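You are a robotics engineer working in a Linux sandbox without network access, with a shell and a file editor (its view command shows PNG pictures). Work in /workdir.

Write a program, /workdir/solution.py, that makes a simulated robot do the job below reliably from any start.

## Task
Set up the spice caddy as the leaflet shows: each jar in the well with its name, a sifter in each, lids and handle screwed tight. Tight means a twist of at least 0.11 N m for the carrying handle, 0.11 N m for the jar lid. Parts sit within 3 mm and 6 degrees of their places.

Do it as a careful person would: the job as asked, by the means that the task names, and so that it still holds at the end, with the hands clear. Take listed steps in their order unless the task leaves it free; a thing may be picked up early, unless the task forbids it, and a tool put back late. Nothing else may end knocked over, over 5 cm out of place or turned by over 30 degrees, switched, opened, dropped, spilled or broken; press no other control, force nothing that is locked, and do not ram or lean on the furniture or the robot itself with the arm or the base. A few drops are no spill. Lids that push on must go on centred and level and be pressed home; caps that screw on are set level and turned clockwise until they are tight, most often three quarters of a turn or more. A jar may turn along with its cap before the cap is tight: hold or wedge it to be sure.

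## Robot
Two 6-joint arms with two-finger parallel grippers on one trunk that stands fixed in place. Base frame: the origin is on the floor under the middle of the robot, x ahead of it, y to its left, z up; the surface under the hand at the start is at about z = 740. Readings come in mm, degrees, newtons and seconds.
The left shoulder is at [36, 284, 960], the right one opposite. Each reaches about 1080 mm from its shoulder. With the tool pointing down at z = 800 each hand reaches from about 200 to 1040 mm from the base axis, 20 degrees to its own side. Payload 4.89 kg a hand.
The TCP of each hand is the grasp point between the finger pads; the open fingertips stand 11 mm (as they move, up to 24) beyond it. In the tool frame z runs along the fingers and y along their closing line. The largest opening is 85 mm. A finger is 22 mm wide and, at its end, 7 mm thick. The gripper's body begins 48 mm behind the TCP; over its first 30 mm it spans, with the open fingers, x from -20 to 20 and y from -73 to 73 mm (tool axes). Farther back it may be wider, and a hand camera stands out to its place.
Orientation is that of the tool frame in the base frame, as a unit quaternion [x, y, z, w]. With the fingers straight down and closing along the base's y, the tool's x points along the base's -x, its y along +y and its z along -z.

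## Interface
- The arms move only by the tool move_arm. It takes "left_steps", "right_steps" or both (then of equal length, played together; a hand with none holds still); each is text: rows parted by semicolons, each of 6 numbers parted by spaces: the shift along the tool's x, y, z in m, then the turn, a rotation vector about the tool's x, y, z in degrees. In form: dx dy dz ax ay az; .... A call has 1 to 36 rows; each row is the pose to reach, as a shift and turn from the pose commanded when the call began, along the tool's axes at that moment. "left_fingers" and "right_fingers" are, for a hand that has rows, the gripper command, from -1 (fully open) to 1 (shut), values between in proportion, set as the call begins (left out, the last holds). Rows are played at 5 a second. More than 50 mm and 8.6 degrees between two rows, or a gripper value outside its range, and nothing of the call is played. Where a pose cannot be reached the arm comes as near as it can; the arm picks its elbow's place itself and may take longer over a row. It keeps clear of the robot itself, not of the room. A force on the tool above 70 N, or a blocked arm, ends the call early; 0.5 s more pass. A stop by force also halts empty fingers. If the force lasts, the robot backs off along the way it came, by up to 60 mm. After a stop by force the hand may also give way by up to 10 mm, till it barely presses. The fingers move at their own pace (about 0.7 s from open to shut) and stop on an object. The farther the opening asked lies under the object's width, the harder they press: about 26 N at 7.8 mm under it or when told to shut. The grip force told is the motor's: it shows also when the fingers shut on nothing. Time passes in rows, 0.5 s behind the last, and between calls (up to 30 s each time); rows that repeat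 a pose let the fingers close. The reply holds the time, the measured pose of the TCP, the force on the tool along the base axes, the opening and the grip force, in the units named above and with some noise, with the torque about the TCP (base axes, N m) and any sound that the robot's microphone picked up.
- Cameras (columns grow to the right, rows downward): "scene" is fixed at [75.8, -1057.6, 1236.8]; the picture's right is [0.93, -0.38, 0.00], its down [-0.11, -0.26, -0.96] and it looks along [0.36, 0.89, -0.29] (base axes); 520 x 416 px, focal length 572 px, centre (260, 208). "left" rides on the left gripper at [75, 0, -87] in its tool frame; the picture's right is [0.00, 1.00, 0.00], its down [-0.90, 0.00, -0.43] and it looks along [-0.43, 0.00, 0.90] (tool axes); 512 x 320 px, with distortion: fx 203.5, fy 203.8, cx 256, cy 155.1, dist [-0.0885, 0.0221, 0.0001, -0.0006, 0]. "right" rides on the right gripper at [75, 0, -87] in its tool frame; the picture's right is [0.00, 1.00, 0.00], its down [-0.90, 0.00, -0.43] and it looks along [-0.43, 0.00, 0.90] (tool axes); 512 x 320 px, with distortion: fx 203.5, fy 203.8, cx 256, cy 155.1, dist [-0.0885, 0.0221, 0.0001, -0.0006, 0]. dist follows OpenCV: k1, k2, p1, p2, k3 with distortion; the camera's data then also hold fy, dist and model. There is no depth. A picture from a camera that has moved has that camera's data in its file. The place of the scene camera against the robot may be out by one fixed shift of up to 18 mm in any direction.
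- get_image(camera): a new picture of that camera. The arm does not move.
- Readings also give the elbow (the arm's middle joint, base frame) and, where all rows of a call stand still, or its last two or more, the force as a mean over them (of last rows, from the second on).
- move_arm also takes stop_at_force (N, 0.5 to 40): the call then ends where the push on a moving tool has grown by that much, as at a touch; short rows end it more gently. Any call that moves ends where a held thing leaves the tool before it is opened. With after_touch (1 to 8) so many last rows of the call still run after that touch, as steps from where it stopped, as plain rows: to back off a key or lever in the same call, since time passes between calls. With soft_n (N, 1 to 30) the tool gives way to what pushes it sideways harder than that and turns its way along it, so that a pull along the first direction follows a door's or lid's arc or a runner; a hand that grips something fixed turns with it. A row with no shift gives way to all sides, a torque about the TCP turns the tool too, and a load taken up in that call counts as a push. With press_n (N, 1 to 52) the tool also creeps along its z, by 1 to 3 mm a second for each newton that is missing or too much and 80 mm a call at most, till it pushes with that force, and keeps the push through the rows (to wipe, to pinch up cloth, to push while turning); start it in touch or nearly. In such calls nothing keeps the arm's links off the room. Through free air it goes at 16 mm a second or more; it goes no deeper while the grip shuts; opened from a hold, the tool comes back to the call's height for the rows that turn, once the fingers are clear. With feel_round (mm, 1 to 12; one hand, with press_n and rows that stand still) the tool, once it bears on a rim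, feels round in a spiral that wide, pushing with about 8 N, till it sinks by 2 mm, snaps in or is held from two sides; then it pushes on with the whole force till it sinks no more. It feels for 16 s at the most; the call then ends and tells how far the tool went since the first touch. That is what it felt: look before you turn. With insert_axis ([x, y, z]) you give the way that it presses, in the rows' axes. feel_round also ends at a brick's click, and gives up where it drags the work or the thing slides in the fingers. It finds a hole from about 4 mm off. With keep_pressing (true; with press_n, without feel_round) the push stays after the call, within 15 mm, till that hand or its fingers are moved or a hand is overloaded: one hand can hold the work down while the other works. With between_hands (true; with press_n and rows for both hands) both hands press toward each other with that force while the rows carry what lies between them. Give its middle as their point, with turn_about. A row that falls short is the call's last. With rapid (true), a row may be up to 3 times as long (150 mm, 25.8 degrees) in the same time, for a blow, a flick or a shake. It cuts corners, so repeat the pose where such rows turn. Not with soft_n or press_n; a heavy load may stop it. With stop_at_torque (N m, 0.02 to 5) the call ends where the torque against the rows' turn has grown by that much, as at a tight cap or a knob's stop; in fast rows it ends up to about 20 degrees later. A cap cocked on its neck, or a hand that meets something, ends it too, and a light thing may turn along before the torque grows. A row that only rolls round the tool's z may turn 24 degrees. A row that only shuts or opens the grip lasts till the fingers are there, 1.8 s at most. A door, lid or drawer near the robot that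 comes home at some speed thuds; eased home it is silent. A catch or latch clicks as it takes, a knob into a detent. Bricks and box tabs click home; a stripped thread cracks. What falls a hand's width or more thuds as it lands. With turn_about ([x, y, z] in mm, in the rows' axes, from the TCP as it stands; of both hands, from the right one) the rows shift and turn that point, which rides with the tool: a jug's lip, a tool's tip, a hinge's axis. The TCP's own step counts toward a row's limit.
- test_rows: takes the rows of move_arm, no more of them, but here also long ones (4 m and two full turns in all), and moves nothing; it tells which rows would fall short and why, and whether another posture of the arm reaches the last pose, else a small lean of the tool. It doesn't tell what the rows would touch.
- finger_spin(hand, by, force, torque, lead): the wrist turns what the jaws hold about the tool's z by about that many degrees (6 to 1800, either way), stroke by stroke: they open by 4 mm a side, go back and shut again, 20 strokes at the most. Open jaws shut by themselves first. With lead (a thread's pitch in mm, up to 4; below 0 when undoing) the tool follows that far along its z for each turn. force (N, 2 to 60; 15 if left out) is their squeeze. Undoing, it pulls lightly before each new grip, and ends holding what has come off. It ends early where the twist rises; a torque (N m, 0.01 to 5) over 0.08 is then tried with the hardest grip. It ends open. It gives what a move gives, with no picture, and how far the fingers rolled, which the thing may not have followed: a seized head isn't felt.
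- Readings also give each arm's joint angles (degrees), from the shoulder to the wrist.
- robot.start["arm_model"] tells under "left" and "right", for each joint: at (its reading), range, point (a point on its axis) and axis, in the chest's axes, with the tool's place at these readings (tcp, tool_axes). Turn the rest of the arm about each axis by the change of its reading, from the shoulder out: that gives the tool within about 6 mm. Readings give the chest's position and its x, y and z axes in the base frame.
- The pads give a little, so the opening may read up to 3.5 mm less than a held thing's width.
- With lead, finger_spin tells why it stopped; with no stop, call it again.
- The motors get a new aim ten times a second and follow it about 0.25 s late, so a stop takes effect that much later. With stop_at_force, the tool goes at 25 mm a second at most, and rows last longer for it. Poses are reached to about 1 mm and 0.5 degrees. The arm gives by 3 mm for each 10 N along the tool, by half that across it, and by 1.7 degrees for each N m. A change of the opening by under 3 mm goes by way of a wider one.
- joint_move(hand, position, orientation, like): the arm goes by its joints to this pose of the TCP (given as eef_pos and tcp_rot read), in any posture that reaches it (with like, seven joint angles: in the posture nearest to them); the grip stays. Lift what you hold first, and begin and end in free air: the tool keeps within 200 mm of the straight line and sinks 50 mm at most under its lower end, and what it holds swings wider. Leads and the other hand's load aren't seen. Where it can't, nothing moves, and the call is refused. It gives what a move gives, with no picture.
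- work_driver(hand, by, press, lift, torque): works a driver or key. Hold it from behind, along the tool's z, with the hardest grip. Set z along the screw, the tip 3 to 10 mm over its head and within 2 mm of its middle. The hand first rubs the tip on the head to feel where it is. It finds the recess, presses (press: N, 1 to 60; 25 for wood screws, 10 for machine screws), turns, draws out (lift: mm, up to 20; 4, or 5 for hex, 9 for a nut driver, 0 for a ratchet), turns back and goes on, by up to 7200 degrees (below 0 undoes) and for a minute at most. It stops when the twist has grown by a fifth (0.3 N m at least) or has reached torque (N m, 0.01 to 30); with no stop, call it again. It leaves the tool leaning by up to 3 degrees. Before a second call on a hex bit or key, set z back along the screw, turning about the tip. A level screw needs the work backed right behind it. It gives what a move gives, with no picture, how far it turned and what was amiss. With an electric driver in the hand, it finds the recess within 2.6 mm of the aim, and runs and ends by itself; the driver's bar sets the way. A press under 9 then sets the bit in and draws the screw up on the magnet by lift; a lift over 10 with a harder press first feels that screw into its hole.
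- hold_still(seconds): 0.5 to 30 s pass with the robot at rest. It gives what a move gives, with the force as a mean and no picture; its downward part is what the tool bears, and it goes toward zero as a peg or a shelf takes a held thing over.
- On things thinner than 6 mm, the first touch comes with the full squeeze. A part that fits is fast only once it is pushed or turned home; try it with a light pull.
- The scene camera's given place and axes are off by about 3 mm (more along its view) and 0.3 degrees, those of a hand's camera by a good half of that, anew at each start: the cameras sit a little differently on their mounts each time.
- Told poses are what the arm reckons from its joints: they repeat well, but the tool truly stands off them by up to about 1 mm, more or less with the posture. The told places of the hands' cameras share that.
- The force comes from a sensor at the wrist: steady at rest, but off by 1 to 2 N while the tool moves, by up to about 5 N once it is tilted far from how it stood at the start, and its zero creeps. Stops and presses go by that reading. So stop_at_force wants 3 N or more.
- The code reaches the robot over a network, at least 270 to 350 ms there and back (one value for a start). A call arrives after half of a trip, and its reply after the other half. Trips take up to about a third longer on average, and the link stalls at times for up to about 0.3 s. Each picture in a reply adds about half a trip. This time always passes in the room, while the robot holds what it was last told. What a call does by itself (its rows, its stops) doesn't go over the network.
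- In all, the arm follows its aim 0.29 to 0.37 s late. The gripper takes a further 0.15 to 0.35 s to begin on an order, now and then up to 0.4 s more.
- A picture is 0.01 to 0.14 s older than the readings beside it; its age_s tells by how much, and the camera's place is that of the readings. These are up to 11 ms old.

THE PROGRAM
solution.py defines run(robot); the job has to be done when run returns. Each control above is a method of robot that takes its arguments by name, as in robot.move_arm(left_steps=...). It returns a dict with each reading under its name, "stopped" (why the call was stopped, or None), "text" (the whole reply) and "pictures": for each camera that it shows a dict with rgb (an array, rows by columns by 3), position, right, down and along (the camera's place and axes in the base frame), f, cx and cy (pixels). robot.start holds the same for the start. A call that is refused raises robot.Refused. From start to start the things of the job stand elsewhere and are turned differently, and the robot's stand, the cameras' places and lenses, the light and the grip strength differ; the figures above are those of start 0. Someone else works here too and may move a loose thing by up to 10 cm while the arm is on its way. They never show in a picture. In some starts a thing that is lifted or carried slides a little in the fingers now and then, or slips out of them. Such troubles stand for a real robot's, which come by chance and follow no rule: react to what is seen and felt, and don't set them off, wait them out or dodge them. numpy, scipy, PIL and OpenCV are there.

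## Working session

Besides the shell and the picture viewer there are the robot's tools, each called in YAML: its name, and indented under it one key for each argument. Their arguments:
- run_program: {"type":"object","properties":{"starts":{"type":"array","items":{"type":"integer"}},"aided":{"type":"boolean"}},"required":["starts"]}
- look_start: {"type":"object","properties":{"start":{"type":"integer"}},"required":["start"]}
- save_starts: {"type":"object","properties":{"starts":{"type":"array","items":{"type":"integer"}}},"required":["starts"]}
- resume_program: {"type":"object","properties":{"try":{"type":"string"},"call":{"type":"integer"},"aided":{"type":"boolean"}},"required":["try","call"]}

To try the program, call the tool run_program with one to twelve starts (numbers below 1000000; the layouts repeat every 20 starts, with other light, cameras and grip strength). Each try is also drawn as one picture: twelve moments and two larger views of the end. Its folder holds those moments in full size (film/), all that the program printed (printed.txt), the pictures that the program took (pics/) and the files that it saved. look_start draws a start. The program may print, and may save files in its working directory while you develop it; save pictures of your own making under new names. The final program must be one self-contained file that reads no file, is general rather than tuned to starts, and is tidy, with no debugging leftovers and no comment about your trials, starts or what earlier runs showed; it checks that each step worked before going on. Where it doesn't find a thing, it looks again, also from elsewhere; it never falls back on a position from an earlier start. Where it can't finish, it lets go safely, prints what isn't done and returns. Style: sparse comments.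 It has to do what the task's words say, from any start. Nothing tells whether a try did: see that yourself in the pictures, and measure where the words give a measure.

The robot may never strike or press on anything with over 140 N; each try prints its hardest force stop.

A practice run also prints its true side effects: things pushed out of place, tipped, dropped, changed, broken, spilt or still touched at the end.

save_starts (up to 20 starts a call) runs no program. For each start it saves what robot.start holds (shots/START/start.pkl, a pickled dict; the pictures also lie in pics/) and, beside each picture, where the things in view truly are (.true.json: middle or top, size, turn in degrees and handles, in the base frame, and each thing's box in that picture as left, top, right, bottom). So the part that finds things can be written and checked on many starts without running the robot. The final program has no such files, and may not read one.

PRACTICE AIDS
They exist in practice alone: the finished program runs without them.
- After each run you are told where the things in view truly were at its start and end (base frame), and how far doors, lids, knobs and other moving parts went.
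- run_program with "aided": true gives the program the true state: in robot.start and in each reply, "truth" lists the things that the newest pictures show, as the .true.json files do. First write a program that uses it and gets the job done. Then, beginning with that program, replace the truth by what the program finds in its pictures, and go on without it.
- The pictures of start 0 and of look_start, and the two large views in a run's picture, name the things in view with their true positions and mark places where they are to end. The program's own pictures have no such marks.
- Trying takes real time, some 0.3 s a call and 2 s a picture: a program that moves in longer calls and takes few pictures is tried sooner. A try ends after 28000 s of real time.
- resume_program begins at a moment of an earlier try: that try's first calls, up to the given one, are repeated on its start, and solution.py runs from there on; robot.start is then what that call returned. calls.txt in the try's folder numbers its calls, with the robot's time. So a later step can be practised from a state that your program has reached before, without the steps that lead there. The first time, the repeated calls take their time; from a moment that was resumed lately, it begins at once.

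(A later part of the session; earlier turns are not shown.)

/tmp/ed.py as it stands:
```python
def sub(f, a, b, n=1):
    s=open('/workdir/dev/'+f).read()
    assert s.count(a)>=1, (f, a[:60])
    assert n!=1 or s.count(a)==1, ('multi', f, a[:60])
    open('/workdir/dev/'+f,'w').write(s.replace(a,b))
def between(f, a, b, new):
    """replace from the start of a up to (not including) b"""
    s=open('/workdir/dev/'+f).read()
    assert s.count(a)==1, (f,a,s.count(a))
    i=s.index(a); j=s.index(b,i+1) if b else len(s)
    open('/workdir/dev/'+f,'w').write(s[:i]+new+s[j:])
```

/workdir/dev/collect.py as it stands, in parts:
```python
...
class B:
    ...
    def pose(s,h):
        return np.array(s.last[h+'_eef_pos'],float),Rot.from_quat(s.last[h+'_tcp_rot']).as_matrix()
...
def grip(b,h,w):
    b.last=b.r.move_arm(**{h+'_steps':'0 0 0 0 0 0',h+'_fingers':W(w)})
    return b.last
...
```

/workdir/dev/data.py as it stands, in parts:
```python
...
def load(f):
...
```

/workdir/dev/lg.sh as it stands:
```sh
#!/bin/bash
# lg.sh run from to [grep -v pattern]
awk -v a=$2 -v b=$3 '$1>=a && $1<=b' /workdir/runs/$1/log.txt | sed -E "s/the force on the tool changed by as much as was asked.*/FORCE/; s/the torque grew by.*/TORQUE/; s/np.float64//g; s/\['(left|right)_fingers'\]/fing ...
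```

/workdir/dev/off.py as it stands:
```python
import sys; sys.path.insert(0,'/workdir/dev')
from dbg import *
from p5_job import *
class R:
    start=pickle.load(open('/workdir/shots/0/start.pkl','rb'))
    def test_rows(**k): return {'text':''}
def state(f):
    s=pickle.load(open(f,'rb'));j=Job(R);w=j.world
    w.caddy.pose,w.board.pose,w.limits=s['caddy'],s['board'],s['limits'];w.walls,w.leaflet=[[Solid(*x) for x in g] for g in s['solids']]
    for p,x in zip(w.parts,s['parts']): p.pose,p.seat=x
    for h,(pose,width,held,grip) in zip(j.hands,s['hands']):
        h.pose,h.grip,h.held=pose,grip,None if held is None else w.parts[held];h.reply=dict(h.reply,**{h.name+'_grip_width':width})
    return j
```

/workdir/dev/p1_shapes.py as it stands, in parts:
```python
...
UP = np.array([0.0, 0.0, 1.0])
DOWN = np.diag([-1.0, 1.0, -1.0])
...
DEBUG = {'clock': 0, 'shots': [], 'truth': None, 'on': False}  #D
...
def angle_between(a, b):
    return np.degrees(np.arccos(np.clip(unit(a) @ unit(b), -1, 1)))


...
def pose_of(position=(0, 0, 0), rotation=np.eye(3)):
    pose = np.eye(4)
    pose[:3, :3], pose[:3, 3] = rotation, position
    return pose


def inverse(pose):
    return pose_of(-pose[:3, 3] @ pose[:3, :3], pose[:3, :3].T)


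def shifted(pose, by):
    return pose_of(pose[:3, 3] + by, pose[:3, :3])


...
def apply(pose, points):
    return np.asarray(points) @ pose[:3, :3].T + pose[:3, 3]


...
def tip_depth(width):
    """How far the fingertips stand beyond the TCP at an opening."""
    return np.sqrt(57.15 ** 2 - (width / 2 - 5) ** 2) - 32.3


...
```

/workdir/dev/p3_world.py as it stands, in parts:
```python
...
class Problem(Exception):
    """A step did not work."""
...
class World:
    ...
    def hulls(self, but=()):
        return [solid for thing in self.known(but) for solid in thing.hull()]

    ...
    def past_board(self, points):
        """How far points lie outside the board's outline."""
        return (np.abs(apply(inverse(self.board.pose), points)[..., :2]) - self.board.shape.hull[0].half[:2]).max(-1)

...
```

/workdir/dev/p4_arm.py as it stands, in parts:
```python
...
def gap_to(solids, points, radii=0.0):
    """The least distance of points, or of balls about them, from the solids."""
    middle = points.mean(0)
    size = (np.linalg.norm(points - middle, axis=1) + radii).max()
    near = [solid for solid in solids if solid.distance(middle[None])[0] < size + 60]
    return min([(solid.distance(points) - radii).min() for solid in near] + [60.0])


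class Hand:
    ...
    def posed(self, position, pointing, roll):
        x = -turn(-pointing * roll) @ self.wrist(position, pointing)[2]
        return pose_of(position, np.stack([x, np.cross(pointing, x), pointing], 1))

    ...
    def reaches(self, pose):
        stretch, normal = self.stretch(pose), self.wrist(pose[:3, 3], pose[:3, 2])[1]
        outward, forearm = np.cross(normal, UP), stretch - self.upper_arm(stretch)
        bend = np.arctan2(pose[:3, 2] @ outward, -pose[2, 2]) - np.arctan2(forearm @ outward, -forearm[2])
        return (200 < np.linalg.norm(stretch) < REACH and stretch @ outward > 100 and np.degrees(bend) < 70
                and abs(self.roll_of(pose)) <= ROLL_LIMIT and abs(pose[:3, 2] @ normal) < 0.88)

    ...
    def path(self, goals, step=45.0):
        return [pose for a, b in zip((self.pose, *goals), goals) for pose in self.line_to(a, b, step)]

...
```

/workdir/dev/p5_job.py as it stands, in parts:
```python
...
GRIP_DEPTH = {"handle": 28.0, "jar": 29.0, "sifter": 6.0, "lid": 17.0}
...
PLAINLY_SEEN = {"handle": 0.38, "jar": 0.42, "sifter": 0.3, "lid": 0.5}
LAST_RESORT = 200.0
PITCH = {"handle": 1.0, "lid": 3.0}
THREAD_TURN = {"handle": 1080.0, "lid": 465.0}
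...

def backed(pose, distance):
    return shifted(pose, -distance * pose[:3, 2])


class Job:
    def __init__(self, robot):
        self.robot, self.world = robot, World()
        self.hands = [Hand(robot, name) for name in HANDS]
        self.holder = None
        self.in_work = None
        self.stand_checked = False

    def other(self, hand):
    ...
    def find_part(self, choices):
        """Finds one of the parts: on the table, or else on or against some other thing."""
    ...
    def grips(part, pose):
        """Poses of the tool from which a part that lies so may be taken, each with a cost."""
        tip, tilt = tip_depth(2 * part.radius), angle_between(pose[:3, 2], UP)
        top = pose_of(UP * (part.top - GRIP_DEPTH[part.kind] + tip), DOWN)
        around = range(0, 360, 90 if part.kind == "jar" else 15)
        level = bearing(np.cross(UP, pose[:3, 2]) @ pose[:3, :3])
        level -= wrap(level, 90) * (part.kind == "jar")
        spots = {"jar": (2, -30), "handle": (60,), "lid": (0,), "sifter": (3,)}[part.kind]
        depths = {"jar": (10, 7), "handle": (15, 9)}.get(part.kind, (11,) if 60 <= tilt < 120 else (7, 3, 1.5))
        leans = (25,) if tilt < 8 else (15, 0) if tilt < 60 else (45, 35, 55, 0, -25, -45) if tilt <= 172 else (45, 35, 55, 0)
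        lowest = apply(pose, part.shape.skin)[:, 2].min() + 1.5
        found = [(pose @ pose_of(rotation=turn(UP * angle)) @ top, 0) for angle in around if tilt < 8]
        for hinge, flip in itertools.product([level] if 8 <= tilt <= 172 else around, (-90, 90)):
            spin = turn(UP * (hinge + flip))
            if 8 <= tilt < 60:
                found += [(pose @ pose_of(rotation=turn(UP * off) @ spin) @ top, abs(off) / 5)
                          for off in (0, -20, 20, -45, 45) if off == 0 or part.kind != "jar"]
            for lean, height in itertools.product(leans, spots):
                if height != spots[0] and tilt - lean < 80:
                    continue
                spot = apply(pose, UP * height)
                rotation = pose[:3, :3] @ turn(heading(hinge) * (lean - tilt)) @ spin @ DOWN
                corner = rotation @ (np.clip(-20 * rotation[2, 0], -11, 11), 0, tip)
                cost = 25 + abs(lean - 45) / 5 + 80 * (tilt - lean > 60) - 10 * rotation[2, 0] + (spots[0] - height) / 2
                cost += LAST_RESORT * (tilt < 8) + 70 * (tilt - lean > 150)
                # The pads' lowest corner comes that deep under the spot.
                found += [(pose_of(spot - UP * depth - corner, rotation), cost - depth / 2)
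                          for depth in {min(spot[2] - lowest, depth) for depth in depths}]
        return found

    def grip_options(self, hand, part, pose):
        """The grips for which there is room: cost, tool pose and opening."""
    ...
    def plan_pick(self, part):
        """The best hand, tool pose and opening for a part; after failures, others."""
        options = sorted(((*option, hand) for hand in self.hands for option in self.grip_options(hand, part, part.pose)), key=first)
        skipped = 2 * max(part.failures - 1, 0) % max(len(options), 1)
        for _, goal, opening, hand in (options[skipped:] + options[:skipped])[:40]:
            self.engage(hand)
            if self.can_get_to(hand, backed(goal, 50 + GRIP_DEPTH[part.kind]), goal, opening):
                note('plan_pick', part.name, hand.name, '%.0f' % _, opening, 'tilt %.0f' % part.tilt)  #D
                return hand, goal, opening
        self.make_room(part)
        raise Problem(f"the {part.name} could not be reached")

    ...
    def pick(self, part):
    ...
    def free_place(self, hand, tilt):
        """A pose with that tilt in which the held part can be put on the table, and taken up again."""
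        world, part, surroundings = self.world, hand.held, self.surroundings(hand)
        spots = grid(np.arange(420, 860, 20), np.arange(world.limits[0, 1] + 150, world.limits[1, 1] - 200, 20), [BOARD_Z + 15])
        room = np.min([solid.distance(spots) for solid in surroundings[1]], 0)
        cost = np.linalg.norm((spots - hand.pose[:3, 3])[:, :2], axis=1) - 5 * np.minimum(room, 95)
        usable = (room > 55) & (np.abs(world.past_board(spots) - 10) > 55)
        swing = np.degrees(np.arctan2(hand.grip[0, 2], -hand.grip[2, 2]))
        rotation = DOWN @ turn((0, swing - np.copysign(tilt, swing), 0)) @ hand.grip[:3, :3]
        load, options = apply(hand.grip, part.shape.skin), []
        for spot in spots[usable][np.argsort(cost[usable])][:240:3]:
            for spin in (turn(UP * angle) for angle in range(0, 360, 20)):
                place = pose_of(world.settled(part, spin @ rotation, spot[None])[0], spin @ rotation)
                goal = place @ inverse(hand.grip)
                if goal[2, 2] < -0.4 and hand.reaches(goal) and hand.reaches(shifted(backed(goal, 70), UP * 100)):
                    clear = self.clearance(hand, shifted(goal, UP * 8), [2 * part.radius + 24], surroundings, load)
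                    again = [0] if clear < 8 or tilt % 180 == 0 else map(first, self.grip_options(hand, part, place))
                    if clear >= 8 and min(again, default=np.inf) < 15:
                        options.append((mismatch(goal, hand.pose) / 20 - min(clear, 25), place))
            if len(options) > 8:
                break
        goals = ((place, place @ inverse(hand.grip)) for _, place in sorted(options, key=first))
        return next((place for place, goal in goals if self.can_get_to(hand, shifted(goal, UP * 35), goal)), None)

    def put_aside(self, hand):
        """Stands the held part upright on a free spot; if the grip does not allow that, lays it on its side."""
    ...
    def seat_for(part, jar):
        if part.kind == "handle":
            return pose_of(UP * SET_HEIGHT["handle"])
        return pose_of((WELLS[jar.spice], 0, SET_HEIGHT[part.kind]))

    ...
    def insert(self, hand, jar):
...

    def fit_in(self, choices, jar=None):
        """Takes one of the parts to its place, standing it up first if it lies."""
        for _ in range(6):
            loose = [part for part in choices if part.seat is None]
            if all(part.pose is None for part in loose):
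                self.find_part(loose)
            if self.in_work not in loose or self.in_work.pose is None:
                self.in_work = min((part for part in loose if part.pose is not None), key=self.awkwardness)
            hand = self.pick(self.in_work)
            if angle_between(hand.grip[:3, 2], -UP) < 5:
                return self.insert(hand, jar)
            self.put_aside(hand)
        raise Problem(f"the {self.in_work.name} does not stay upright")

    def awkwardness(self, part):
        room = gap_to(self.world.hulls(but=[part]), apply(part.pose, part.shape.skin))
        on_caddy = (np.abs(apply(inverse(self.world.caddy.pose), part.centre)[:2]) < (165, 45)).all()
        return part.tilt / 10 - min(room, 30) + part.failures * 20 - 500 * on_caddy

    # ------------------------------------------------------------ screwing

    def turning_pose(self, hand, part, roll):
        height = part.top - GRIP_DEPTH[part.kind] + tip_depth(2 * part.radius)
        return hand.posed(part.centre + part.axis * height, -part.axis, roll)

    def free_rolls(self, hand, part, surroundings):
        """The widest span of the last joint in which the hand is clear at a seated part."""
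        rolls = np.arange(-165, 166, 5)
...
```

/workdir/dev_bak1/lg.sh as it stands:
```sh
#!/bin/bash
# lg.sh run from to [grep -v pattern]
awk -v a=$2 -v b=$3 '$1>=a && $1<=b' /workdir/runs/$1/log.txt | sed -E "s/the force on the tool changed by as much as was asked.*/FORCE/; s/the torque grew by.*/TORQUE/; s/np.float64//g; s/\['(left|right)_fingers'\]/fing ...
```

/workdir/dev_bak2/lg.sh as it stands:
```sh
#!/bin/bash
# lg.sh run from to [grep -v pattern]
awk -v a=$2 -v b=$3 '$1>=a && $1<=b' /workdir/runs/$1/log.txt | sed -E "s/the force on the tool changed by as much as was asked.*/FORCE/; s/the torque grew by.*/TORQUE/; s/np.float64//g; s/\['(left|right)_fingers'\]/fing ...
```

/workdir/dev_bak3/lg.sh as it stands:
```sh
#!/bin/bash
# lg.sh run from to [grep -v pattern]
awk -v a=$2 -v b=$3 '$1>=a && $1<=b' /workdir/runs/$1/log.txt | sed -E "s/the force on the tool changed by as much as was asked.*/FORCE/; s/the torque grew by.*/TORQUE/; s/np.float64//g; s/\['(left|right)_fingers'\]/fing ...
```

```bash
cd /workdir; dev/lg.sh 022_start58 380 930 "fing|force" 170 | head -90
```

```text
 383 insert chives jar [-0.6 0.0 0.0] short -0.6
 387 pic 33 left
 387 track_caddy [0.1 0.1 -1.0] [-0.2 0.5 0.0] 0.63 781
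 387 seated chives jar [0.2 0.2 -0.9] [0.0 0.1 -0.1] 0.65
 387 TRUE seated chives jar [676.0, 177.0, 812.0] err [-0.1 0.4 -0.9] tilt 0.5/0 yaw -90.1/-90
 387 STEP put the pepper jar in its well
 387 plan_pick pepper jar left -61 70.0 tilt 0
 392 pic 34 left
 392 track pepper jar [-0.2 0.0 -0.0] 0.27
 392 TRUE pick pepper jar [786.0, 223.0, 802.0] err [0.6 1.4 -0.0] tilt 0.0/0 yaw 70.8/71
 400 plan_place pepper jar clear 13.6
 405 pic 35 left
 405 track_caddy [0.5 1.3 -1.0] [0.3 -0.2 -0.1] 0.56 817
 405 TRUE hover caddy [676.0, 125.0, 775.0] err [-0.1 1.7 -0.2] tilt 0.2/0 yaw -90.1/-90
 405 grip pepper jar [0.2 0.1 0.3] [0.0 -0.1 0.0] ['0.58', '0.58']
 405 TRUE held pepper jar [676.0, -2.0, 862.0] err [0.3 1.4 -0.7] tilt 0.3/1 yaw 0.0/90
 405 plan_place pepper jar clear 13.9
 412 insert pepper jar [-0.6 0.0 0.0] short 0.8
 416 pic 36 left
 416 track_caddy [0.0 -0.5 0.5] [-0.1 -0.1 0.0] 0.57 1131
 416 seated pepper jar [0.0 0.4 -0.7] [0.0 -0.0 0.1] 0.64
 416 TRUE seated pepper jar [676.0, 0.0, 812.0] err [0.3 0.3 -0.7] tilt 0.2/0 yaw 0.1/90
 416 STEP put the paprika jar in its well
 421 plan_pick paprika jar right -61 70.0 tilt 0
 426 pic 37 right
 426 track paprika jar [-0.2 0.1 -0.0] 0.26
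 426 TRUE pick paprika jar [855.0, -71.0, 802.0] err [0.8 1.5 0.1] tilt 0.0/0 yaw 43.2/133
 435 SETBACK the place of the paprika jar cannot be reached
 435 STEP put the paprika jar in its well
 438 pic 38 right
 438 grip paprika jar [0.2 0.0 0.3] [0.0 -0.6 -0.0] ['0.53', '0.54']
 438 TRUE held paprika jar [854.0, -70.0, 896.0] err [1.5 1.3 0.9] tilt 0.5/0 yaw 43.4/133
 441 pic 39 right
 441 grip paprika jar [-0.1 -0.0 0.2] [-0.0 0.2 -0.0] ['0.51', '0.52']
 441 TRUE held paprika jar [819.0, -78.0, 836.0] err [0.9 1.3 0.6] tilt 0.2/0 yaw 40.2/130
 446 put_aside paprika jar [820.0 -76.0 802.0] [-0.0 0.0 1.0] left 5.4
 452 pic 40 right
 454 pic 41 right
 457 pic 42 right
 457 locate paprika jar 0.31 0.31 [0.0 -0.0 1.0 820.0 -76.7 802.0] [0.0 -0.0 1.0 820.0 -76.6 801.8]
 457 TRUE inspect paprika jar [818.0, -78.0, 802.0] err [2.0 1.3 -0.0] tilt 0.0/0 yaw 39.1/130
 457 STEP put the paprika jar in its well
 457 plan_pick paprika jar right -61 70.0 tilt 0
 471 pic 43 right
 471 track paprika jar [-0.4 0.3 -0.0] 0.27
 471 TRUE pick paprika jar [818.0, -78.0, 802.0] err [1.6 1.6 -0.0] tilt 0.0/0 yaw 41.0/130
 480 SETBACK the place of the paprika jar cannot be reached
 480 STEP put the paprika jar in its well
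 483 pic 44 right
 483 grip paprika jar [-0.5 0.0 0.2] [-0.1 -0.3 0.0] ['0.55', '0.55']
 483 TRUE held paprika jar [818.0, -77.0, 897.0] err [1.9 0.7 0.1] tilt 0.4/0 yaw 40.9/130
 486 pic 45 right
 486 grip paprika jar [-0.0 0.0 0.1] [-0.1 0.0 0.0] ['0.52', '0.52']
 486 TRUE held paprika jar [818.0, -77.0, 836.0] err [1.8 1.2 0.1] tilt 0.3/1 yaw 40.0/129
 491 put_aside paprika jar [820.0 -76.0 802.0] [0.0 -0.0 1.0] left 4.9
 497 pic 46 right
 499 pic 47 right
 502 pic 48 right
 502 locate paprika jar 0.31 0.31 [0.0 -0.0 1.0 820.5 -76.6 802.0] [0.0 -0.0 1.0 820.2 -76.0 802.0]
 502 TRUE inspect paprika jar [819.0, -77.0, 802.0] err [1.5 0.4 0.0] tilt 0.0/0 yaw 38.6/129
 502 STEP put the paprika jar in its well
 502 plan_pick paprika jar right -57 70.0 tilt 0
 517 pic 49 right
 517 track paprika jar [-1.7 0.3 -0.0] 0.28
 517 TRUE pick paprika jar [819.0, -77.0, 802.0] err [-0.3 0.8 -0.0] tilt 0.0/0 yaw 39.4/129
 525 SETBACK the place of the paprika jar cannot be reached
 525 STEP put the paprika jar in its well
 529 pic 50 right
 529 grip paprika jar [-0.7 -0.1 -0.2] [-0.1 -0.6 0.0] ['0.65', '0.65']
 529 TRUE held paprika jar [818.0, -78.0, 897.0] err [0.3 2.0 -0.6] tilt 0.6/0 yaw 129.7/130
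 532 pic 51 right
 532 grip paprika jar [0.1 0.0 -0.2] [-0.1 0.0 0.0] ['0.63', '0.63']
 532 TRUE held paprika jar [819.0, -78.0, 838.0] err [0.7 1.7 -0.5] tilt 0.3/1 yaw 120.2/120
 537 put_aside paprika jar [820.0 -76.0 802.0] [0.0 0.0 1.0] left 4.8
 540 STEP put the paprika jar in its well
 548 pic 52 left
 548 pic 53 right
 551 pic 54 left
 551 pic 55 right
 554 pic 56 left
 554 pic 57 right
 557 pic 58 left
 557 pic 59 right
 560 pic 60 left
 560 pic 61 right
 563 pic 62 left
 563 pic 63 right
 563 find_caddy [677.1 126.6 787.4] 0.59 9535
 563 found [('caddy', [677, 127, 787], 0), ('paprika jar', [822, -76, 802], 0), ('sifter', [759, 131, 759], 0), ('sifter', [635, 511, 747], 0), ('sifter', [844, 395, 759]
 582 plan_pick paprika jar left 189 70.0 tilt 0
```

```bash
cd /workdir; cat dev/p3_world.py
```

```text
from p2_views import *  #D


# ---------------------------------------------------------------- finding things

class Problem(Exception):
    """A step did not work."""


class Thing:
    def __init__(self, kind, shape, spice=None):
        self.kind, self.shape, self.spice = kind, shape, spice
        self.name = f"{spice} {kind}" if spice else kind
        self.top = shape.skin[:, 2].max()
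        self.radius = max(solid.half[0] for solid in shape.hull)
        self.least_score = {"lid": 0.125, "jar": 0.07}.get(kind, 0.1)
        self.pose, self.seat = None, None
        self.failures, self.fell_at = 0, None
        self.turned, self.tight = 0.0, False

    @property
    def centre(self):
        return self.pose[:3, 3]

    @property
    def axis(self):
        return self.pose[:3, 2]

    @property
    def tilt(self):
        return angle_between(self.axis, UP)

    def hull(self):
        return [solid.placed(self.pose) for solid in self.shape.hull]

    def move_to(self, pose):
        """Takes a newly seen pose. The two ends of a lid or sifter look alike, so these keep their known sense."""
        reversed_ = self.pose is not None and self.kind in ("lid", "sifter") and pose[:3, 2] @ self.axis < -0.5
        self.pose = pose @ FLIP if reversed_ else pose


class Assembly:
    """The caddy with the parts that sit in it, as one shape."""

    def __init__(self, caddy, parts):
        self.members = [(caddy.shape, np.eye(4))] + [(part.shape, part.seat) for part in parts if part.seat is not None]

    def outline(self, eye):
        found = []
        for shape, seat in self.members:
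            edges = shape.outline(apply(inverse(seat), eye))
            edges = (edges.reshape(-1, 3) @ seat[:3, :3].T).reshape(edges.shape) + np.r_[seat[:3, 3], np.zeros(6)]
            others = [solid.placed(place) for other, place in self.members if other is not shape for solid in other.hull]
            found.append(edges[~hidden(others, eye, edges[:, :3], 0.7)])
        return np.vstack(found)


class Plan:
    """The work area as seen from above, made from several views."""

    CELL = 4.0
    XS, YS = np.arange(150, 1250, CELL), np.arange(-850, 900, CELL)

    @classmethod
    def total(cls, views, layers, height):
        points = grid(cls.XS, cls.YS, [height]).reshape(len(cls.XS), -1, 3)
        return sum(sample(layer, view.project(points), cv2.BORDER_CONSTANT) for view, layer in zip(views, layers))

    @classmethod
    def match(cls, plan, half_x, half_y, rim, angles):
        """The rectangle that stands out most from its rim: x, y, angle and contrast."""
        reach = np.ceil((np.hypot(half_x, half_y) + rim) / cls.CELL)
        steps = np.arange(-reach, reach + 1) * cls.CELL
        found = []
        for angle in angles:
            over = (np.abs(grid(steps, steps) @ turn(UP * angle)[:2, :2]) - (half_x, half_y)).max(1)
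            inner, outer = (over < 0) & (over > -2 * rim), (over > 0) & (over < rim)
            kernel = (inner / inner.sum() - outer / outer.sum()).reshape(len(steps), -1)
            _, contrast, _, (j, i) = cv2.minMaxLoc(cv2.filter2D(plan, -1, kernel, borderType=cv2.BORDER_CONSTANT))
            found.append((cls.XS[i], cls.YS[j], angle, contrast))
        return max(found, key=lambda entry: entry[3])


def layer(value, known):
    return np.dstack([value * known, known]).astype(np.float32)


def mean_of(total, doubt=0.05):
    return total[..., 0] / (total[..., 1] + doubt)


def share(view, colours):
    return sum(view.colours[name].astype(np.float32) for name in set(colours)) / 255


class World:
    def __init__(self):
        self.board = Thing("board", board_shape())
        self.caddy = Thing("caddy", caddy_shape())
        self.handle = Thing("handle", HandleShape())
        self.jars = [Thing("jar", jar_shape(spice), spice) for spice in WELLS]
        self.sifters = [Thing("sifter", sifter_shape()) for _ in WELLS]
        self.lids = [Thing("lid", lid_shape()) for _ in WELLS]
        self.parts = [*self.jars, self.handle, *self.sifters, *self.lids]
        self.limits, self.walls, self.leaflet = None, [], []

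    def known(self, but=()):
        return [thing for thing in (self.caddy, *self.parts) if thing.pose is not None and thing not in but]

    def hulls(self, but=()):
        return [solid for thing in self.known(but) for solid in thing.hull()]

    def stack_at(self, x):
        """The parts that sit at a place along the caddy."""
        return [part for part in self.parts if part.seat is not None and abs(part.seat[0, 3] - x) < 20]

    def past_board(self, points):
        """How far points lie outside the board's outline."""
        return (np.abs(apply(inverse(self.board.pose), points)[..., :2]) - self.board.shape.hull[0].half[:2]).max(-1)

    def ground(self, points):
        return np.where(self.past_board(points) < 0, BOARD_Z, TABLE_Z)

    def set_caddy(self, pose):
        self.caddy.pose = pose
        for part in self.parts:
            if part.seat is not None:
                part.pose = pose @ part.seat

    def find_furniture(self, views):
        wood = mean_of(Plan.total(views, [layer(share(v, ["wood"]) - 0.5, v.free()) for v in views], TABLE_Z))
        across = np.cumsum(wood[(Plan.XS > 520) & (Plan.XS < 780)].mean(0))
        right, left = Plan.YS[across.argmin()], Plan.YS[across.argmax()]
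        sides = np.abs(np.abs(Plan.YS - (left + right) / 2) - 0.35 * (left - right)) < 100
        back = Plan.XS[np.cumsum(wood[:, sides].mean(1) + 0.2 * (wood[:, sides] != 0).mean(1)).argmax()]
        if not 1000 < left - right < 1400:
            raise Problem("the table's edges were not found")
        self.limits = np.array([[back - 800, right], [back, left]])
        self.walls = [box((-500, 2000), (left, 2000), (0, 2000)), box((back, 2000), (-2000, 2000), (0, 2000)),
                      box((-500, 2000), (-2000, right), (0, TABLE_Z)), box((-500, back - 800), (-2000, 2000), (0, TABLE_Z))]
        inside = (Plan.XS[:, None] < back) & (Plan.XS[:, None] > back - 400) & (Plan.YS > right) & (Plan.YS < left)
        x, y, angle, contrast = Plan.match(-wood * inside, 95, 210, 16, range(-20, 21))
        self.leaflet = []
        if contrast > 0.3:
            stand = pose_of((x, y, TABLE_Z), turn(UP * angle)) @ pose_of((-95, 0, 0))
            self.leaflet = [box((0, 30), (-212, 212), (0, 308)).placed(stand @ pose_of(rotation=turn((0, 30, 0)))),
                            box((50, 195), (-212, 212), (0, 90)).placed(stand),
                            box((110, 195), (-212, 212), (0, 200)).placed(stand)]

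    def masks(self, view):
        """The pixels that the hand leaves free, and those of them that have the table behind them."""
        if view.masks is None:
            free = view.free()
            view.masks = free, free & ~view.cover(self.walls) & ~view.cover(self.leaflet, 6)
        return view.masks

    def find_board(self, views):
        layers = [layer(np.clip(v.wood[1] - colour_features(v.image)[1] - 0.02, -0.08, 0.08),
                        share(v, ["wood"]) * self.masks(v)[1]) for v in views]
        x, y, angle, contrast = Plan.match(mean_of(Plan.total(views, layers, BOARD_Z), 0.5), 140, 360, 24, range(-30, 31))
        if contrast < 0.02:
            raise Problem("the board was not found")
        self.board.pose = fit(self.board.shape, pose_of((x, y, BOARD_Z), turn(UP * angle)), views, FLAT)[0]

    def find_caddy(self, views):
        colours = (*self.caddy.shape.colours, "pale")
        plan = mean_of(Plan.total(views, [layer(share(v, colours), self.masks(v)[1]) for v in views], BOARD_Z + 25), 0.3)
        x, y, angle, contrast = Plan.match(plan, 164, 42, 24, range(0, 180, 2))

        def labels_match(pose):
            return sum(sample(view.colours[LABELS[spice]], view.project(apply(pose, grid([place], [-34, -31, -28], [0])))[None],
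                              cv2.BORDER_CONSTANT).mean() for view in views for spice, place in WELLS.items())

        rough = max((pose_of((x, y, BOARD_Z + 33), turn(UP * (angle + flip))) for flip in (0, 180)), key=labels_match)
        starts = [pose_of(rough[:3, 3], turn((0, lean, 0)) @ rough[:3, :3]) for lean in (0, -3, -12)]
        pose, agree, count = max((fit(Assembly(self.caddy, self.parts), start, views, (9, 9, 5, 2, 2, 5), spreads=WIDE)
                                  for start in starts), key=second)
        note('find_caddy', pose[:3, 3], '%.2f' % agree, count)  #D
        if agree < 0.35 or count < 200:
            return False
        self.set_caddy(pose)
        return True

    def track_caddy(self, *views):
        """Fits the caddy anew near its known place; it may have slid or rocked."""
        shape = Assembly(self.caddy, self.parts)
        loose = [solid for part in self.known(but=[self.caddy]) if part.seat is None for solid in part.hull()]
        pose, agree, count = max((fit(shape, self.caddy.pose, views, freedom, loose, spreads=spreads) for freedom, spreads
                                  in (((2, 2, 1, 0.1, 0.1, 1), NARROW), ((5, 5, 3, 1, 1, 3), WIDE))), key=second)
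        note('track_caddy', pose[:3, 3] - self.caddy.centre, turn_vector(pose[:3, :3] @ self.caddy.pose[:3, :3].T), '%.2f' % agree, count)  #D
        if agree < 0.36 or count < 60:
            return False
        self.set_caddy(pose)
        return True

    def evidence(self, thing, view, colours):
        """Per pixel: the vote for the thing, and the votes for and against it together."""
        alike = set(colours).union(*(LOOKALIKES.get(name, ()) for name in colours))
        others = self.known(but=[thing])
        confusing = [solid.placed(other.pose) for other in others for solid in other.shape.solids if solid.colour in alike]
        if "dark" in alike:
            confusing += [solid for other in others if other.kind in ("jar", "handle") for solid in other.hull()[1:]]
        matches = share(view, colours)
        free, on_table = self.masks(view)
        votes = matches * (~view.cover(confusing) & (on_table if "dark" in alike else free))
        against = (1 - matches) * (~view.cover(self.hulls(but=[thing]), 0) & free)
        return np.dstack([votes, votes + against])

    def rests(self, thing, place):
        """The orientations in which a thing may come to rest at a place, in groups."""
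        def spun(lean, span, step, groups):
            return np.split(np.array([turn(UP * angle) @ turn((0, lean, 0)) for angle in range(0, span, step)]), groups)

        if thing.kind == "jar":
            return spun(0, 90, 15, 2) + spun(90, 360, 10, 4)
        if thing.kind == "handle":
            return [[np.eye(3)]] + spun(87, 360, 3, 1)
        groups = [[np.eye(3)]] + spun(90, 180 if thing.kind == "lid" else 360, 15, 1)
        if abs(self.past_board(place) - 8) < thing.radius:
            out = unit(np.array([self.past_board(place + step) - self.past_board(place) for step in np.eye(3)]))
            groups += [[turn(np.cross(UP, out) * lean)] for lean in (18, 36)]
        return groups

    def settled(self, thing, rotation, places):
        """The places, lowered until the thing touches the ground."""
        skin = thing.shape.skin @ rotation.T
        if not 0.5 < abs(rotation[2, 2]) < 0.99:
            return places + UP * (self.ground(places) - skin[:, 2].min() - places[:, 2])[:, None]
        points = places[:, None] + skin[skin[:, 2] < skin[:, 2].min() + 12][::2]
        return places + UP * (self.ground(points) - points[..., 2]).max(1, keepdims=True)

    def seeds(self, thing, votes, near, reach):
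        heights = {"jar": (765, 800), "handle": (762, 880), "lid": (760,), "sifter": (756,)}[thing.kind]
        sets = list(zip(*votes.values()))[:2 if thing.kind == "jar" else 1]
        plans = [np.mean([mean_of(Plan.total(votes, layers, z), 0.4) for layers in sets], 0) for z in heights]
        plan = np.max([cv2.GaussianBlur(plan, (0, 0), 2.5) for plan in plans], 0)
        peaks = np.argwhere((plan == cv2.dilate(plan, np.ones((11, 11)))) & (plan > 0.15))
        peaks = sorted(peaks, key=lambda peak: -plan[tuple(peak)])
        places = [np.array([Plan.XS[i], Plan.YS[j], 0]) for i, j in peaks]
        return [place for place in places if (near is None or np.linalg.norm((place - near)[:2]) < reach)
                and all(solid.distance(place[None] + UP * TABLE_Z)[0] > 5 for solid in self.walls + self.leaflet)]

    def votes(self, thing, views):
        return {view: [self.evidence(thing, view, colours) for colours in PROBES[thing.name]] for view in views}

    def search(self, thing, views, near=None, reach=0, tries=2):
        """Poses on the table that may be the thing's, with their scores, the best first."""
        votes, found = self.votes(thing, views), []
        for seed in self.seeds(thing, votes, near, reach)[:tries]:
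            spot = seed + UP * (BOARD_Z + 20)
            closest = sorted(views, key=lambda v: np.linalg.norm(v.eye - spot) + 300 * (not v.shows(spot[None])[0]))
            found.append(self.examine(thing, seed, {view: votes[view] for view in closest[:5]}))
        return sorted(found, key=lambda result: -result[0])

    def search_aloft(self, thing, views, near):
        """The score and pose of a thing that may lean on others or lie on them, at any angle."""
        votes, others = self.votes(thing, views), self.hulls(but=[thing])
        steps = np.arange(-140, 141, 5.0)
        space = grid(near[0] + steps, near[1] + steps, np.arange(TABLE_Z + 5, TABLE_Z + 200, 5))
        density = mean_of(sum(sample(layers[0], view.project(space.reshape(len(steps), -1, 3)), cv2.BORDER_CONSTANT)
                              for view, layers in votes.items()), 0.6) ** 3
        density = density.ravel() * (self.caddy.hull()[0].distance(space) > 0)
        peak = space[gaussian_filter(density.reshape(len(steps), len(steps), -1), thing.radius / 10, mode="constant").argmax()]
        mark, options = next(iter(PROBES[thing.name].values())).mean(0), []
        for rotation in orientations(*{"jar": (25, 30), "handle": (9, 90)}.get(thing.kind, (20, 90))):
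            place = peak - rotation @ mark
            for step in (3,) if thing.kind == "handle" else (8, 3):
                places = place + step * grid(*[(-1, 0, 1)] * 3)
                scores = self.colour_scores(thing, rotation, places, votes).mean(0)
                place = places[scores.argmax()]
            if self.has_room(thing, pose_of(place, rotation), 12):
                options.append((scores.max(), pose_of(place, rotation)))
        poses = [pose for _, pose in sorted(options, key=first, reverse=True)]
        fits = [fit(thing.shape, pose, views, (6, 6, 6, 12, 12, 12), others, spreads=WIDE)[0]
                for pose in poses[:22] + [pose for pose in poses[22:] if pose[2, 2] > 0.8][:18]]
        return max((self.judge(thing, pose, votes) for pose in fits), key=first, default=(0.0, None))

    def has_room(self, thing, pose, overlap):
        """Whether a thing could lie so without reaching into the ground or into something else."""
        skin = apply(pose, thing.shape.skin)
        solids = self.hulls(but=[thing, self.caddy]) + self.leaflet + [CADDY_FLOOR.placed(self.caddy.pose)]
        return (skin[:, 2] - self.ground(skin)).min() > -overlap - 6 and all(
            solid.distance(np.vstack([skin, pose[:3, 3]])).min() > -overlap for solid in solids)

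    @staticmethod
    def colour_scores(thing, rotation, places, votes):
        probes = list(PROBES[thing.name].values())[:1 if thing.kind == "handle" and rotation[2, 2] > 0.9 else 2]
        return np.array([mean_of(sum(sample(layers[i], view.project(places[:, None] + points @ rotation.T),
                                            cv2.BORDER_CONSTANT).mean(1) for view, layers in votes.items()), 0.1)
                         for i, points in enumerate(probes)])

    def judge(self, thing, pose, votes):
        """Refines a pose and scores it by its colours and edges."""
        pose, agree, count = self.refine(thing, pose, list(votes))
        main, *partial = self.colour_scores(thing, pose[:3, :3], pose[None, :3, 3], votes)[:, 0]
        colour = main * np.prod([0.3 + 0.7 * np.tanh(6 * part) for part in partial])
        if VERBOSE: print('    ', thing.name, pose[:3, 3], pose[:3, 2], '%.2f %.2f' % (colour, agree), count)  #D
        return colour * (agree - 0.17) * count / (count + 10) * self.has_room(thing, pose, 8), pose

    def examine(self, thing, seed, votes):
        """The score and pose of the best way for a thing to rest near a place."""
        def best_place(rotation, middle, step):
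            places = self.settled(thing, rotation, middle + step * grid(range(-2, 3), range(-2, 3), [0]))
            scores = self.colour_scores(thing, rotation, places, votes).mean(0)
            return scores.max(), rotation, places[scores.argmax()]

        options, mark = [], next(iter(PROBES[thing.name].values())).mean(0)
        for group in self.rests(thing, seed):
            rough = sorted((best_place(r, seed - r @ mark, thing.radius / 3.5) for r in group), key=first)
            options.append(max((best_place(r, best_place(r, place, 4)[2], 1.5) for _, r, place in rough[-3:]), key=first))
        options = sorted(options, key=first)[-3:]
        return max((self.judge(thing, pose_of(place, rotation), votes) for score, rotation, place in options
                    if score > options[-1][0] - 0.15), key=first)

    def refine(self, thing, pose, views):
        skin = apply(pose, thing.shape.skin)
        low = skin[skin[:, 2] < max(skin[:, 2].min(), BOARD_Z) + 4]
        leans = self.past_board(low).min() < 2 and self.past_board(pose[:3, 3]) > -3
        return fit(thing.shape, pose, views, LEANING if leans else FLAT, self.hulls(but=[thing]) + self.leaflet[:1],
                   spreads=(4, 3, 3, 2, 1.5, 1.2, 1, 1))

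    def track(self, thing, views):
        """Fits a loose thing anew at its known place, or finds it nearby. Tells whether it was seen."""
        score, pose = self.judge(thing, thing.pose, self.votes(thing, views))
        note('track', thing.name, pose[:3, 3] - thing.centre, '%.2f' % score)  #D
        if score < (FAINT if np.linalg.norm(pose[:3, 3] - thing.centre) < 3 else SURE):
            score, pose = max([(score, pose)] + self.search(thing, views, thing.centre, 160, 3), key=first)
            note('  search', thing.name, pose[:3, 3] - thing.centre, '%.2f' % score)  #D
            if score < thing.least_score:
                return False
        thing.move_to(pose)
        return True

    def locate(self, thing, views, near):
        """Looks for a loose thing near a place, however it lies."""
        found = self.search(thing, views, near, 200, 3) + [(thing.least_score, None)]
        if thing.pose is not None:
            found.append(self.judge(thing, thing.pose, self.votes(thing, views)))
        score, pose = max(found, key=first)
        aloft_score, aloft_pose = self.search_aloft(thing, views, near)
        note('locate', thing.name, '%.2f %.2f' % (score, aloft_score), *(p is not None and p[:3, 2:].T.ravel() for p in (pose, aloft_pose)))  #D
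        if aloft_score > score + 0.06:
            alike = pose is not None and np.linalg.norm((pose - aloft_pose)[:3, 3]) < 14 and abs(pose[:3, 2] @ aloft_pose[:3, 2]) > 0.94
            pose = pose if alike else aloft_pose
        if pose is None:
            thing.pose = None
        else:
            thing.move_to(pose @ FLIP if thing.kind in ("lid", "sifter") and pose[2, 2] < -0.3 else pose)

    def proves_upside_down(self, part, view):
        """Corrects the pose of a lid or sifter that was taken to be upright and is not."""
        if part.kind not in ("lid", "sifter") or part.tilt > 60 or angle_between(part.axis, view.eye - part.centre) > 55:
            return False
        note('side', part.name, '%.2f' % (hollowness(part.pose, view) if part.kind == 'lid' else fit_holes(part.pose, view, 3)[1]))  #D
        flipped = hollowness(part.pose, view) > 0.38 if part.kind == "lid" else fit_holes(part.pose, view, 3)[1] < 0.12
        if flipped:
            part.pose = part.pose @ FLIP
            part.move_to(self.examine(part, part.centre, self.votes(part, [view]))[1])
        return flipped

    def steady_place(self):
        """A pose close by for a caddy that could tip far over the board's edge, else None."""
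        corners, wells = grid((-162, 162), (-40, 40), [-35]), grid(list(WELLS.values()), [0], [-35])
        loose = self.hulls(but=[self.caddy, self.handle])

        def firmness(pose):
            return max(-self.past_board(apply(pose, wells)).max(), self.past_board(apply(pose, corners)).min() + 10)

        if firmness(self.caddy.pose) > 12 or self.past_board(apply(self.caddy.pose, corners)).max() > 90:
            return None
        steps, yaw = np.arange(-35, 36, 5), bearing(self.caddy.pose[:3, 0])
        places = [self.caddy.centre + step for step in grid(steps, steps, [0]) if np.linalg.norm(step) < 38]
        poses = [pose_of((*place[:2], self.ground(place) + 35), turn(UP * (yaw + angle)))
                 for place in places for angle in (0, -6, 6, -12, 12)]
        poses.sort(key=lambda pose: mismatch(pose, self.caddy.pose) - 2 * min(firmness(pose), 28))
        return next((pose for pose in poses if firmness(pose) > 15
                     and all(solid.distance(apply(pose, self.caddy.shape.skin)).min() > 15 for solid in loose)), None)

    def forget_moved(self, view):
        """Forgets the places of loose things where the view shows bare wood instead."""
        for thing in self.known(but=[self.caddy]):
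            points = apply(thing.pose, next(iter(PROBES[thing.name].values())))
            if thing.seat is None and view.shows(points).all() and np.linalg.norm(thing.centre - view.eye) < 450:
                if np.percentile(sample(view.colours["wood"], view.project((points + points.mean(0)) / 2)[None]), 20) > 200:
                    if self.refine(thing, thing.pose, [view])[1] < 0.3:
                        note('forget', thing.name, thing.centre)  #D
                        thing.pose = None

    def find_parts(self, views, but=()):
        """Looks for every loose part whose place is not known."""
        for group in [[part] for part in (*self.jars, self.handle)] + [self.sifters + self.lids]:
            missing = [part for part in group if part.pose is None and part not in but]
            found = [(score, name, pose) for name, part in {part.name: part for part in missing}.items()
                     for score, pose in self.search(part, views, tries=len(missing) + 2)]
            for score, name, pose in sorted(found, key=lambda entry: -entry[0]):
                if VERBOSE: print('  cand', name, pose[:3, 3], '%.2f' % score)  #D
                takers = [part for part in missing if part.name == name and part.pose is None]
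                apart = all(solid.distance(pose[None, :3, 3])[0] > 3 for solid in self.hulls(but=[self.caddy]))
                if apart: LOG.append((name, score, pose))  #D
                if takers and score > takers[0].least_score and apart:
                    takers[0].pose = pose


def probes(*solids):
    return np.vstack([solid.surface(max(solid.half[0], 10)) for solid in solids])


VERBOSE = False; LOG = []  #D
CADDY_FLOOR = box((-162, 162), (-40, 40), (-70, -24))
FAINT, SURE = 0.05, 0.2
FLAT = (5, 5, 0.1, 0.02, 0.02, 10)
LEANING = (5, 5, 1, 5, 5, 10)
WIDE = (6, 6, 5, 4, 3, 3, 2, 2, 1.5, 1.2, 1, 1)
LOOKALIKES = {"bamboo": ("pale", "yellow"), "pale": ("bamboo",), "yellow": ("bamboo",), "dark": ("white",), "white": ("dark",)}
NEUTRAL = ("dark", "white")
# Points within each part, by the colours that a line of sight to them meets. Later sets show only in part.
PROBES = {
    "lid": {NEUTRAL: probes(cylinder(20.5, -11, 11))},
    "sifter": {NEUTRAL: probes(cylinder(15.5, 0, 6.5))},
    "handle": {("bamboo", "pale"): probes(cylinder(14, 49, 71)), NEUTRAL: probes(cylinder(3, -72, 30))},
    **{f"{spice} jar": {(LABELS[spice], CONTENTS[spice], *LOOKALIKES.get(CONTENTS[spice], ())):
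                        probes(box((-19, 19), (-19, 19), (-46, 25))),
                        (LABELS[spice], *LOOKALIKES.get(LABELS[spice], ())): probes(box((-21, 21), (-21, 21), (-10, 12)))} for spice in WELLS},
}
```

View /workdir/runs/022_start58/film.png

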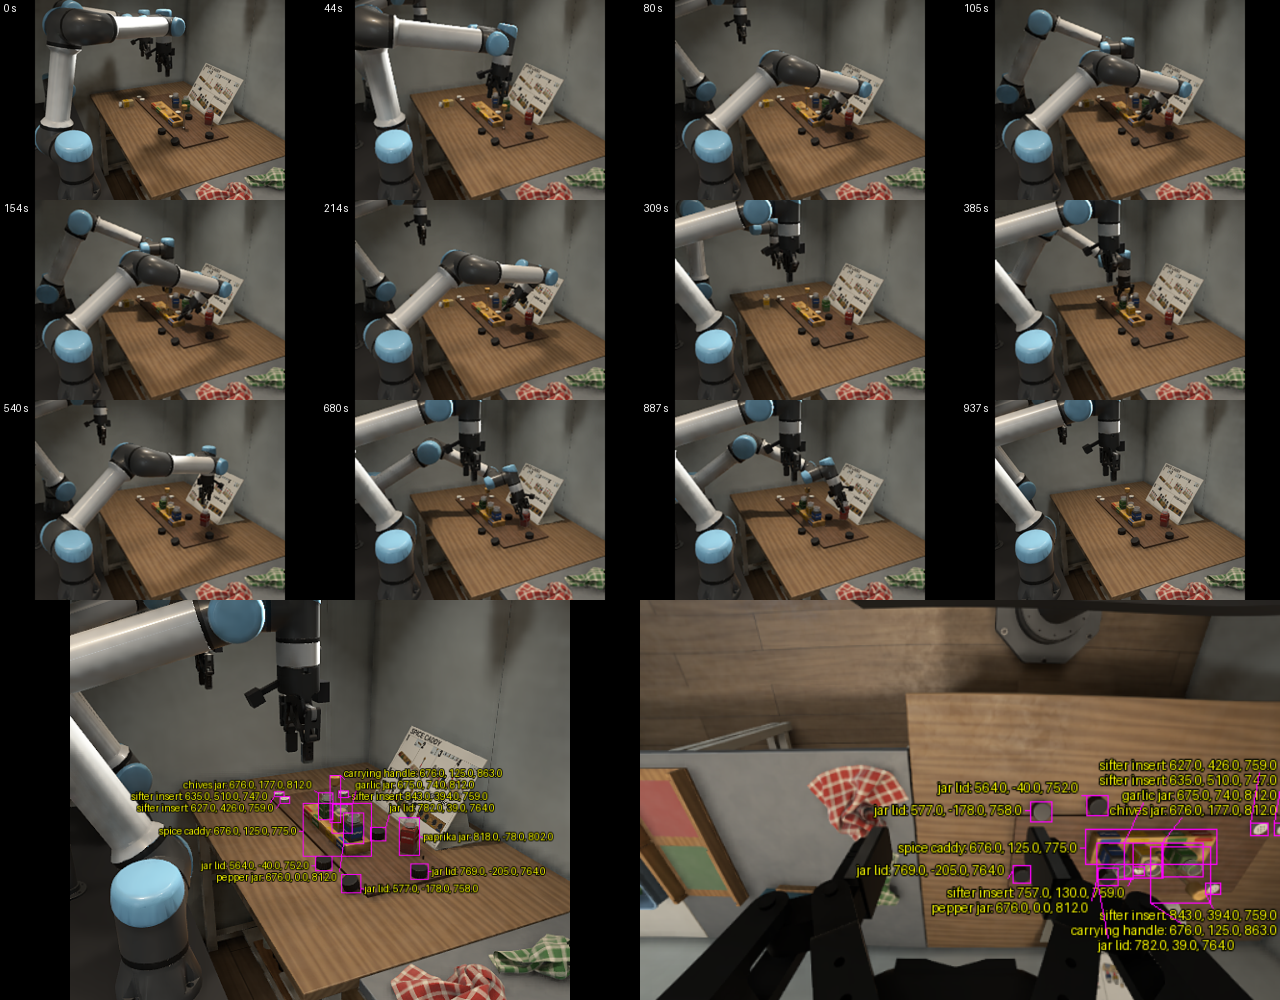

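```bash
cd /workdir; cp -r dev dev_bak4; cd dev; cat > /tmp/e1.py <<'EOF'
import sys; sys.path.insert(0,"/workdir/dev")
from ed import *
f='p5_job.py'
sub(f,'''        self.in_work = None
        self.stand_checked = False
''','''        self.in_work, self.setters = None, self.hands
        self.stand_checked = False
''')
sub(f,'''def backed(pose, distance):
    return shifted(pose, -distance * pose[:3, 2])
''','''def backed(pose, distance):
    return shifted(pose, -distance * pose[:3, 2])


def grip_height(part):
    """How far the TCP stands over the middle of a part that is held from above."""
    return part.top - GRIP_DEPTH[part.kind] + tip_depth(2 * part.radius)


def reaches_from_above(hand, part, pose):
    return all(hand.reaches(hand.posed(apply(pose, UP * (grip_height(part) + rise)), -pose[:3, 2], 0)) for rise in (0, 70))
''')
sub(f,'''        top = pose_of(UP * (part.top - GRIP_DEPTH[part.kind] + tip), DOWN)
''','''        top = pose_of(UP * grip_height(part), DOWN)
''')
sub(f,'''    def turning_pose(self, hand, part, roll):
        height = part.top - GRIP_DEPTH[part.kind] + tip_depth(2 * part.radius)
        return hand.posed(part.centre + part.axis * height, -part.axis, roll)
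''','''    @staticmethod
    def turning_pose(hand, part, roll):
        return hand.posed(part.centre + part.axis * grip_height(part), -part.axis, roll)
''')
sub(f,'''        options = sorted(((*option, hand) for hand in self.hands for option in self.grip_options(hand, part, part.pose)), key=first)
''','''        options = sorted(((cost + HANDING_OVER * (part.tilt < 60 and hand not in self.setters), goal, opening, hand)
                          for hand in self.hands for cost, goal, opening in self.grip_options(hand, part, part.pose)), key=first)
''')
sub(f,'''LAST_RESORT = 200.0
''','''HANDING_OVER, LAST_RESORT = 90.0, 200.0
''')
sub(f,'''        usable = (room > 55) & (np.abs(world.past_board(spots) - 10) > 55)
''','''        cost += 1000 * np.array([not self.is_handy(part, pose_of(spot + UP * 70)) for spot in spots])
        usable = (room > 55) & (np.abs(world.past_board(spots) - 10) > 55)
''')
between(f,'''    def fit_in(self, choices, jar=None):''','''    # ------------------------------------------------------------ screwing''','''    def fit_in(self, choices, jar=None):
        """Takes one of the parts to its place. If need be, it is first stood up or brought within the other hand's reach."""
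        for _ in range(7):
            loose = [part for part in choices if part.seat is None]
            if all(part.pose is None for part in loose):
                self.find_part(loose)
            seat = self.world.caddy.pose @ self.seat_for(loose[0], jar)
            self.setters = [hand for hand in self.hands if reaches_from_above(hand, loose[0], seat)] or self.hands
            if self.in_work not in loose or self.in_work.pose is None:
                self.in_work = min((part for part in loose if part.pose is not None), key=self.awkwardness)
            hand = self.pick(self.in_work)
            if hand in self.setters and angle_between(hand.grip[:3, 2], -UP) < 5:
                return self.insert(hand, jar)
            self.put_aside(hand)
        raise Problem(f"the {self.in_work.name} does not stay upright")

    def is_handy(self, part, pose):
        """Whether a hand that reaches the part's seat could take it from above."""
        return any(reaches_from_above(hand, part, pose) for hand in self.setters)

    def awkwardness(self, part):
        room = gap_to(self.world.hulls(but=[part]), apply(part.pose, part.shape.skin))
        on_caddy = (np.abs(apply(inverse(self.world.caddy.pose), part.centre)[:2]) < (165, 45)).all()
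        handy = self.is_handy(part, pose_of(part.centre))
        return part.tilt / 10 - min(room, 30) - 15 * handy + part.failures * 20 - 500 * on_caddy

''')
EOF
cat ed.py; python3 /tmp/e1.py; grep -n "screwing" p5_job.py; sed -n '/def fit_in/,/def free_rolls/p' p5_job.py
```

```text
def sub(f, a, b, n=1):
    s=open('/workdir/dev/'+f).read()
    assert s.count(a)>=1, (f, a[:60])
    assert n!=1 or s.count(a)==1, ('multi', f, a[:60])
    open('/workdir/dev/'+f,'w').write(s.replace(a,b))
def between(f, a, b, new):
    """replace from the start of a up to (not including) b"""
    s=open('/workdir/dev/'+f).read()
    assert s.count(a)==1, (f,a,s.count(a))
    i=s.index(a); j=s.index(b,i+1) if b else len(s)
    open('/workdir/dev/'+f,'w').write(s[:i]+new+s[j:])
575:    # ------------------------------------------------------------ screwing
    def fit_in(self, choices, jar=None):
        """Takes one of the parts to its place. If need be, it is first stood up or brought within the other hand's reach."""
        for _ in range(7):
            loose = [part for part in choices if part.seat is None]
            if all(part.pose is None for part in loose):
                self.find_part(loose)
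            seat = self.world.caddy.pose @ self.seat_for(loose[0], jar)
            self.setters = [hand for hand in self.hands if reaches_from_above(hand, loose[0], seat)] or self.hands
            if self.in_work not in loose or self.in_work.pose is None:
                self.in_work = min((part for part in loose if part.pose is not None), key=self.awkwardness)
            hand = self.pick(self.in_work)
            if hand in self.setters and angle_between(hand.grip[:3, 2], -UP) < 5:
                return self.insert(hand, jar)
            self.put_aside(hand)
        raise Problem(f"the {self.in_work.name} does not stay upright")

    def is_handy(self, part, pose):
        """Whether a hand that reaches the part's seat could take it from above."""
        return any(reaches_from_above(hand, part, pose) for hand in self.setters)

    def awkwardness(self, part):
        room = gap_to(self.world.hulls(but=[part]), apply(part.pose, part.shape.skin))
        on_caddy = (np.abs(apply(inverse(self.world.caddy.pose), part.centre)[:2]) < (165, 45)).all()
        handy = self.is_handy(part, pose_of(part.centre))
        return part.tilt / 10 - min(room, 30) - 15 * handy + part.failures * 20 - 500 * on_caddy

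    # ------------------------------------------------------------ screwing

    @staticmethod
    def turning_pose(hand, part, roll):
        return hand.posed(part.centre + part.axis * grip_height(part), -part.axis, roll)

    def free_rolls(self, hand, part, surroundings):
```

```bash
cd /workdir; cat > /tmp/t1.py <<'EOF'
import sys,time; sys.path.insert(0,"/workdir/dev")
from off import *
DEBUG['on']=False
j=state('runs/022_start58/state434.pkl'); w=j.world
L,Rr=j.hands
part=Rr.held; print(part.name)
seat=w.caddy.pose@j.seat_for(part,part)
j.setters=[h for h in j.hands if reaches_from_above(h,part,seat)]; print([h.name for h in j.setters])
t=time.time(); p=j.free_place(Rr,0); print(p[:3,3], time.time()-t)
Rr.held=None; part.pose=p
for h in j.hands: print(h.name, sorted(round(o[0]) for o in j.grip_options(h,part,p)))
# every layout: which hands set which seat, and which parts need handing over
import pickle,glob
for n in range(20):
    try: ww=pickle.load(open(f'/tmp/w{n}.pkl','rb'))
    except Exception as e: print(n,'none'); continue
    print(n,type(ww), (ww.keys() if isinstance(ww,dict) else '')); break
EOF
python3 /tmp/t1.py
```

```text
paprika jar
['left']
[800.00 -56.00 802.00] 1.0062954425811768
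left [-38, -37, -35, -33]
right [-61, -59, -57, -56]
0 <class 'p3_world.World'> 
```

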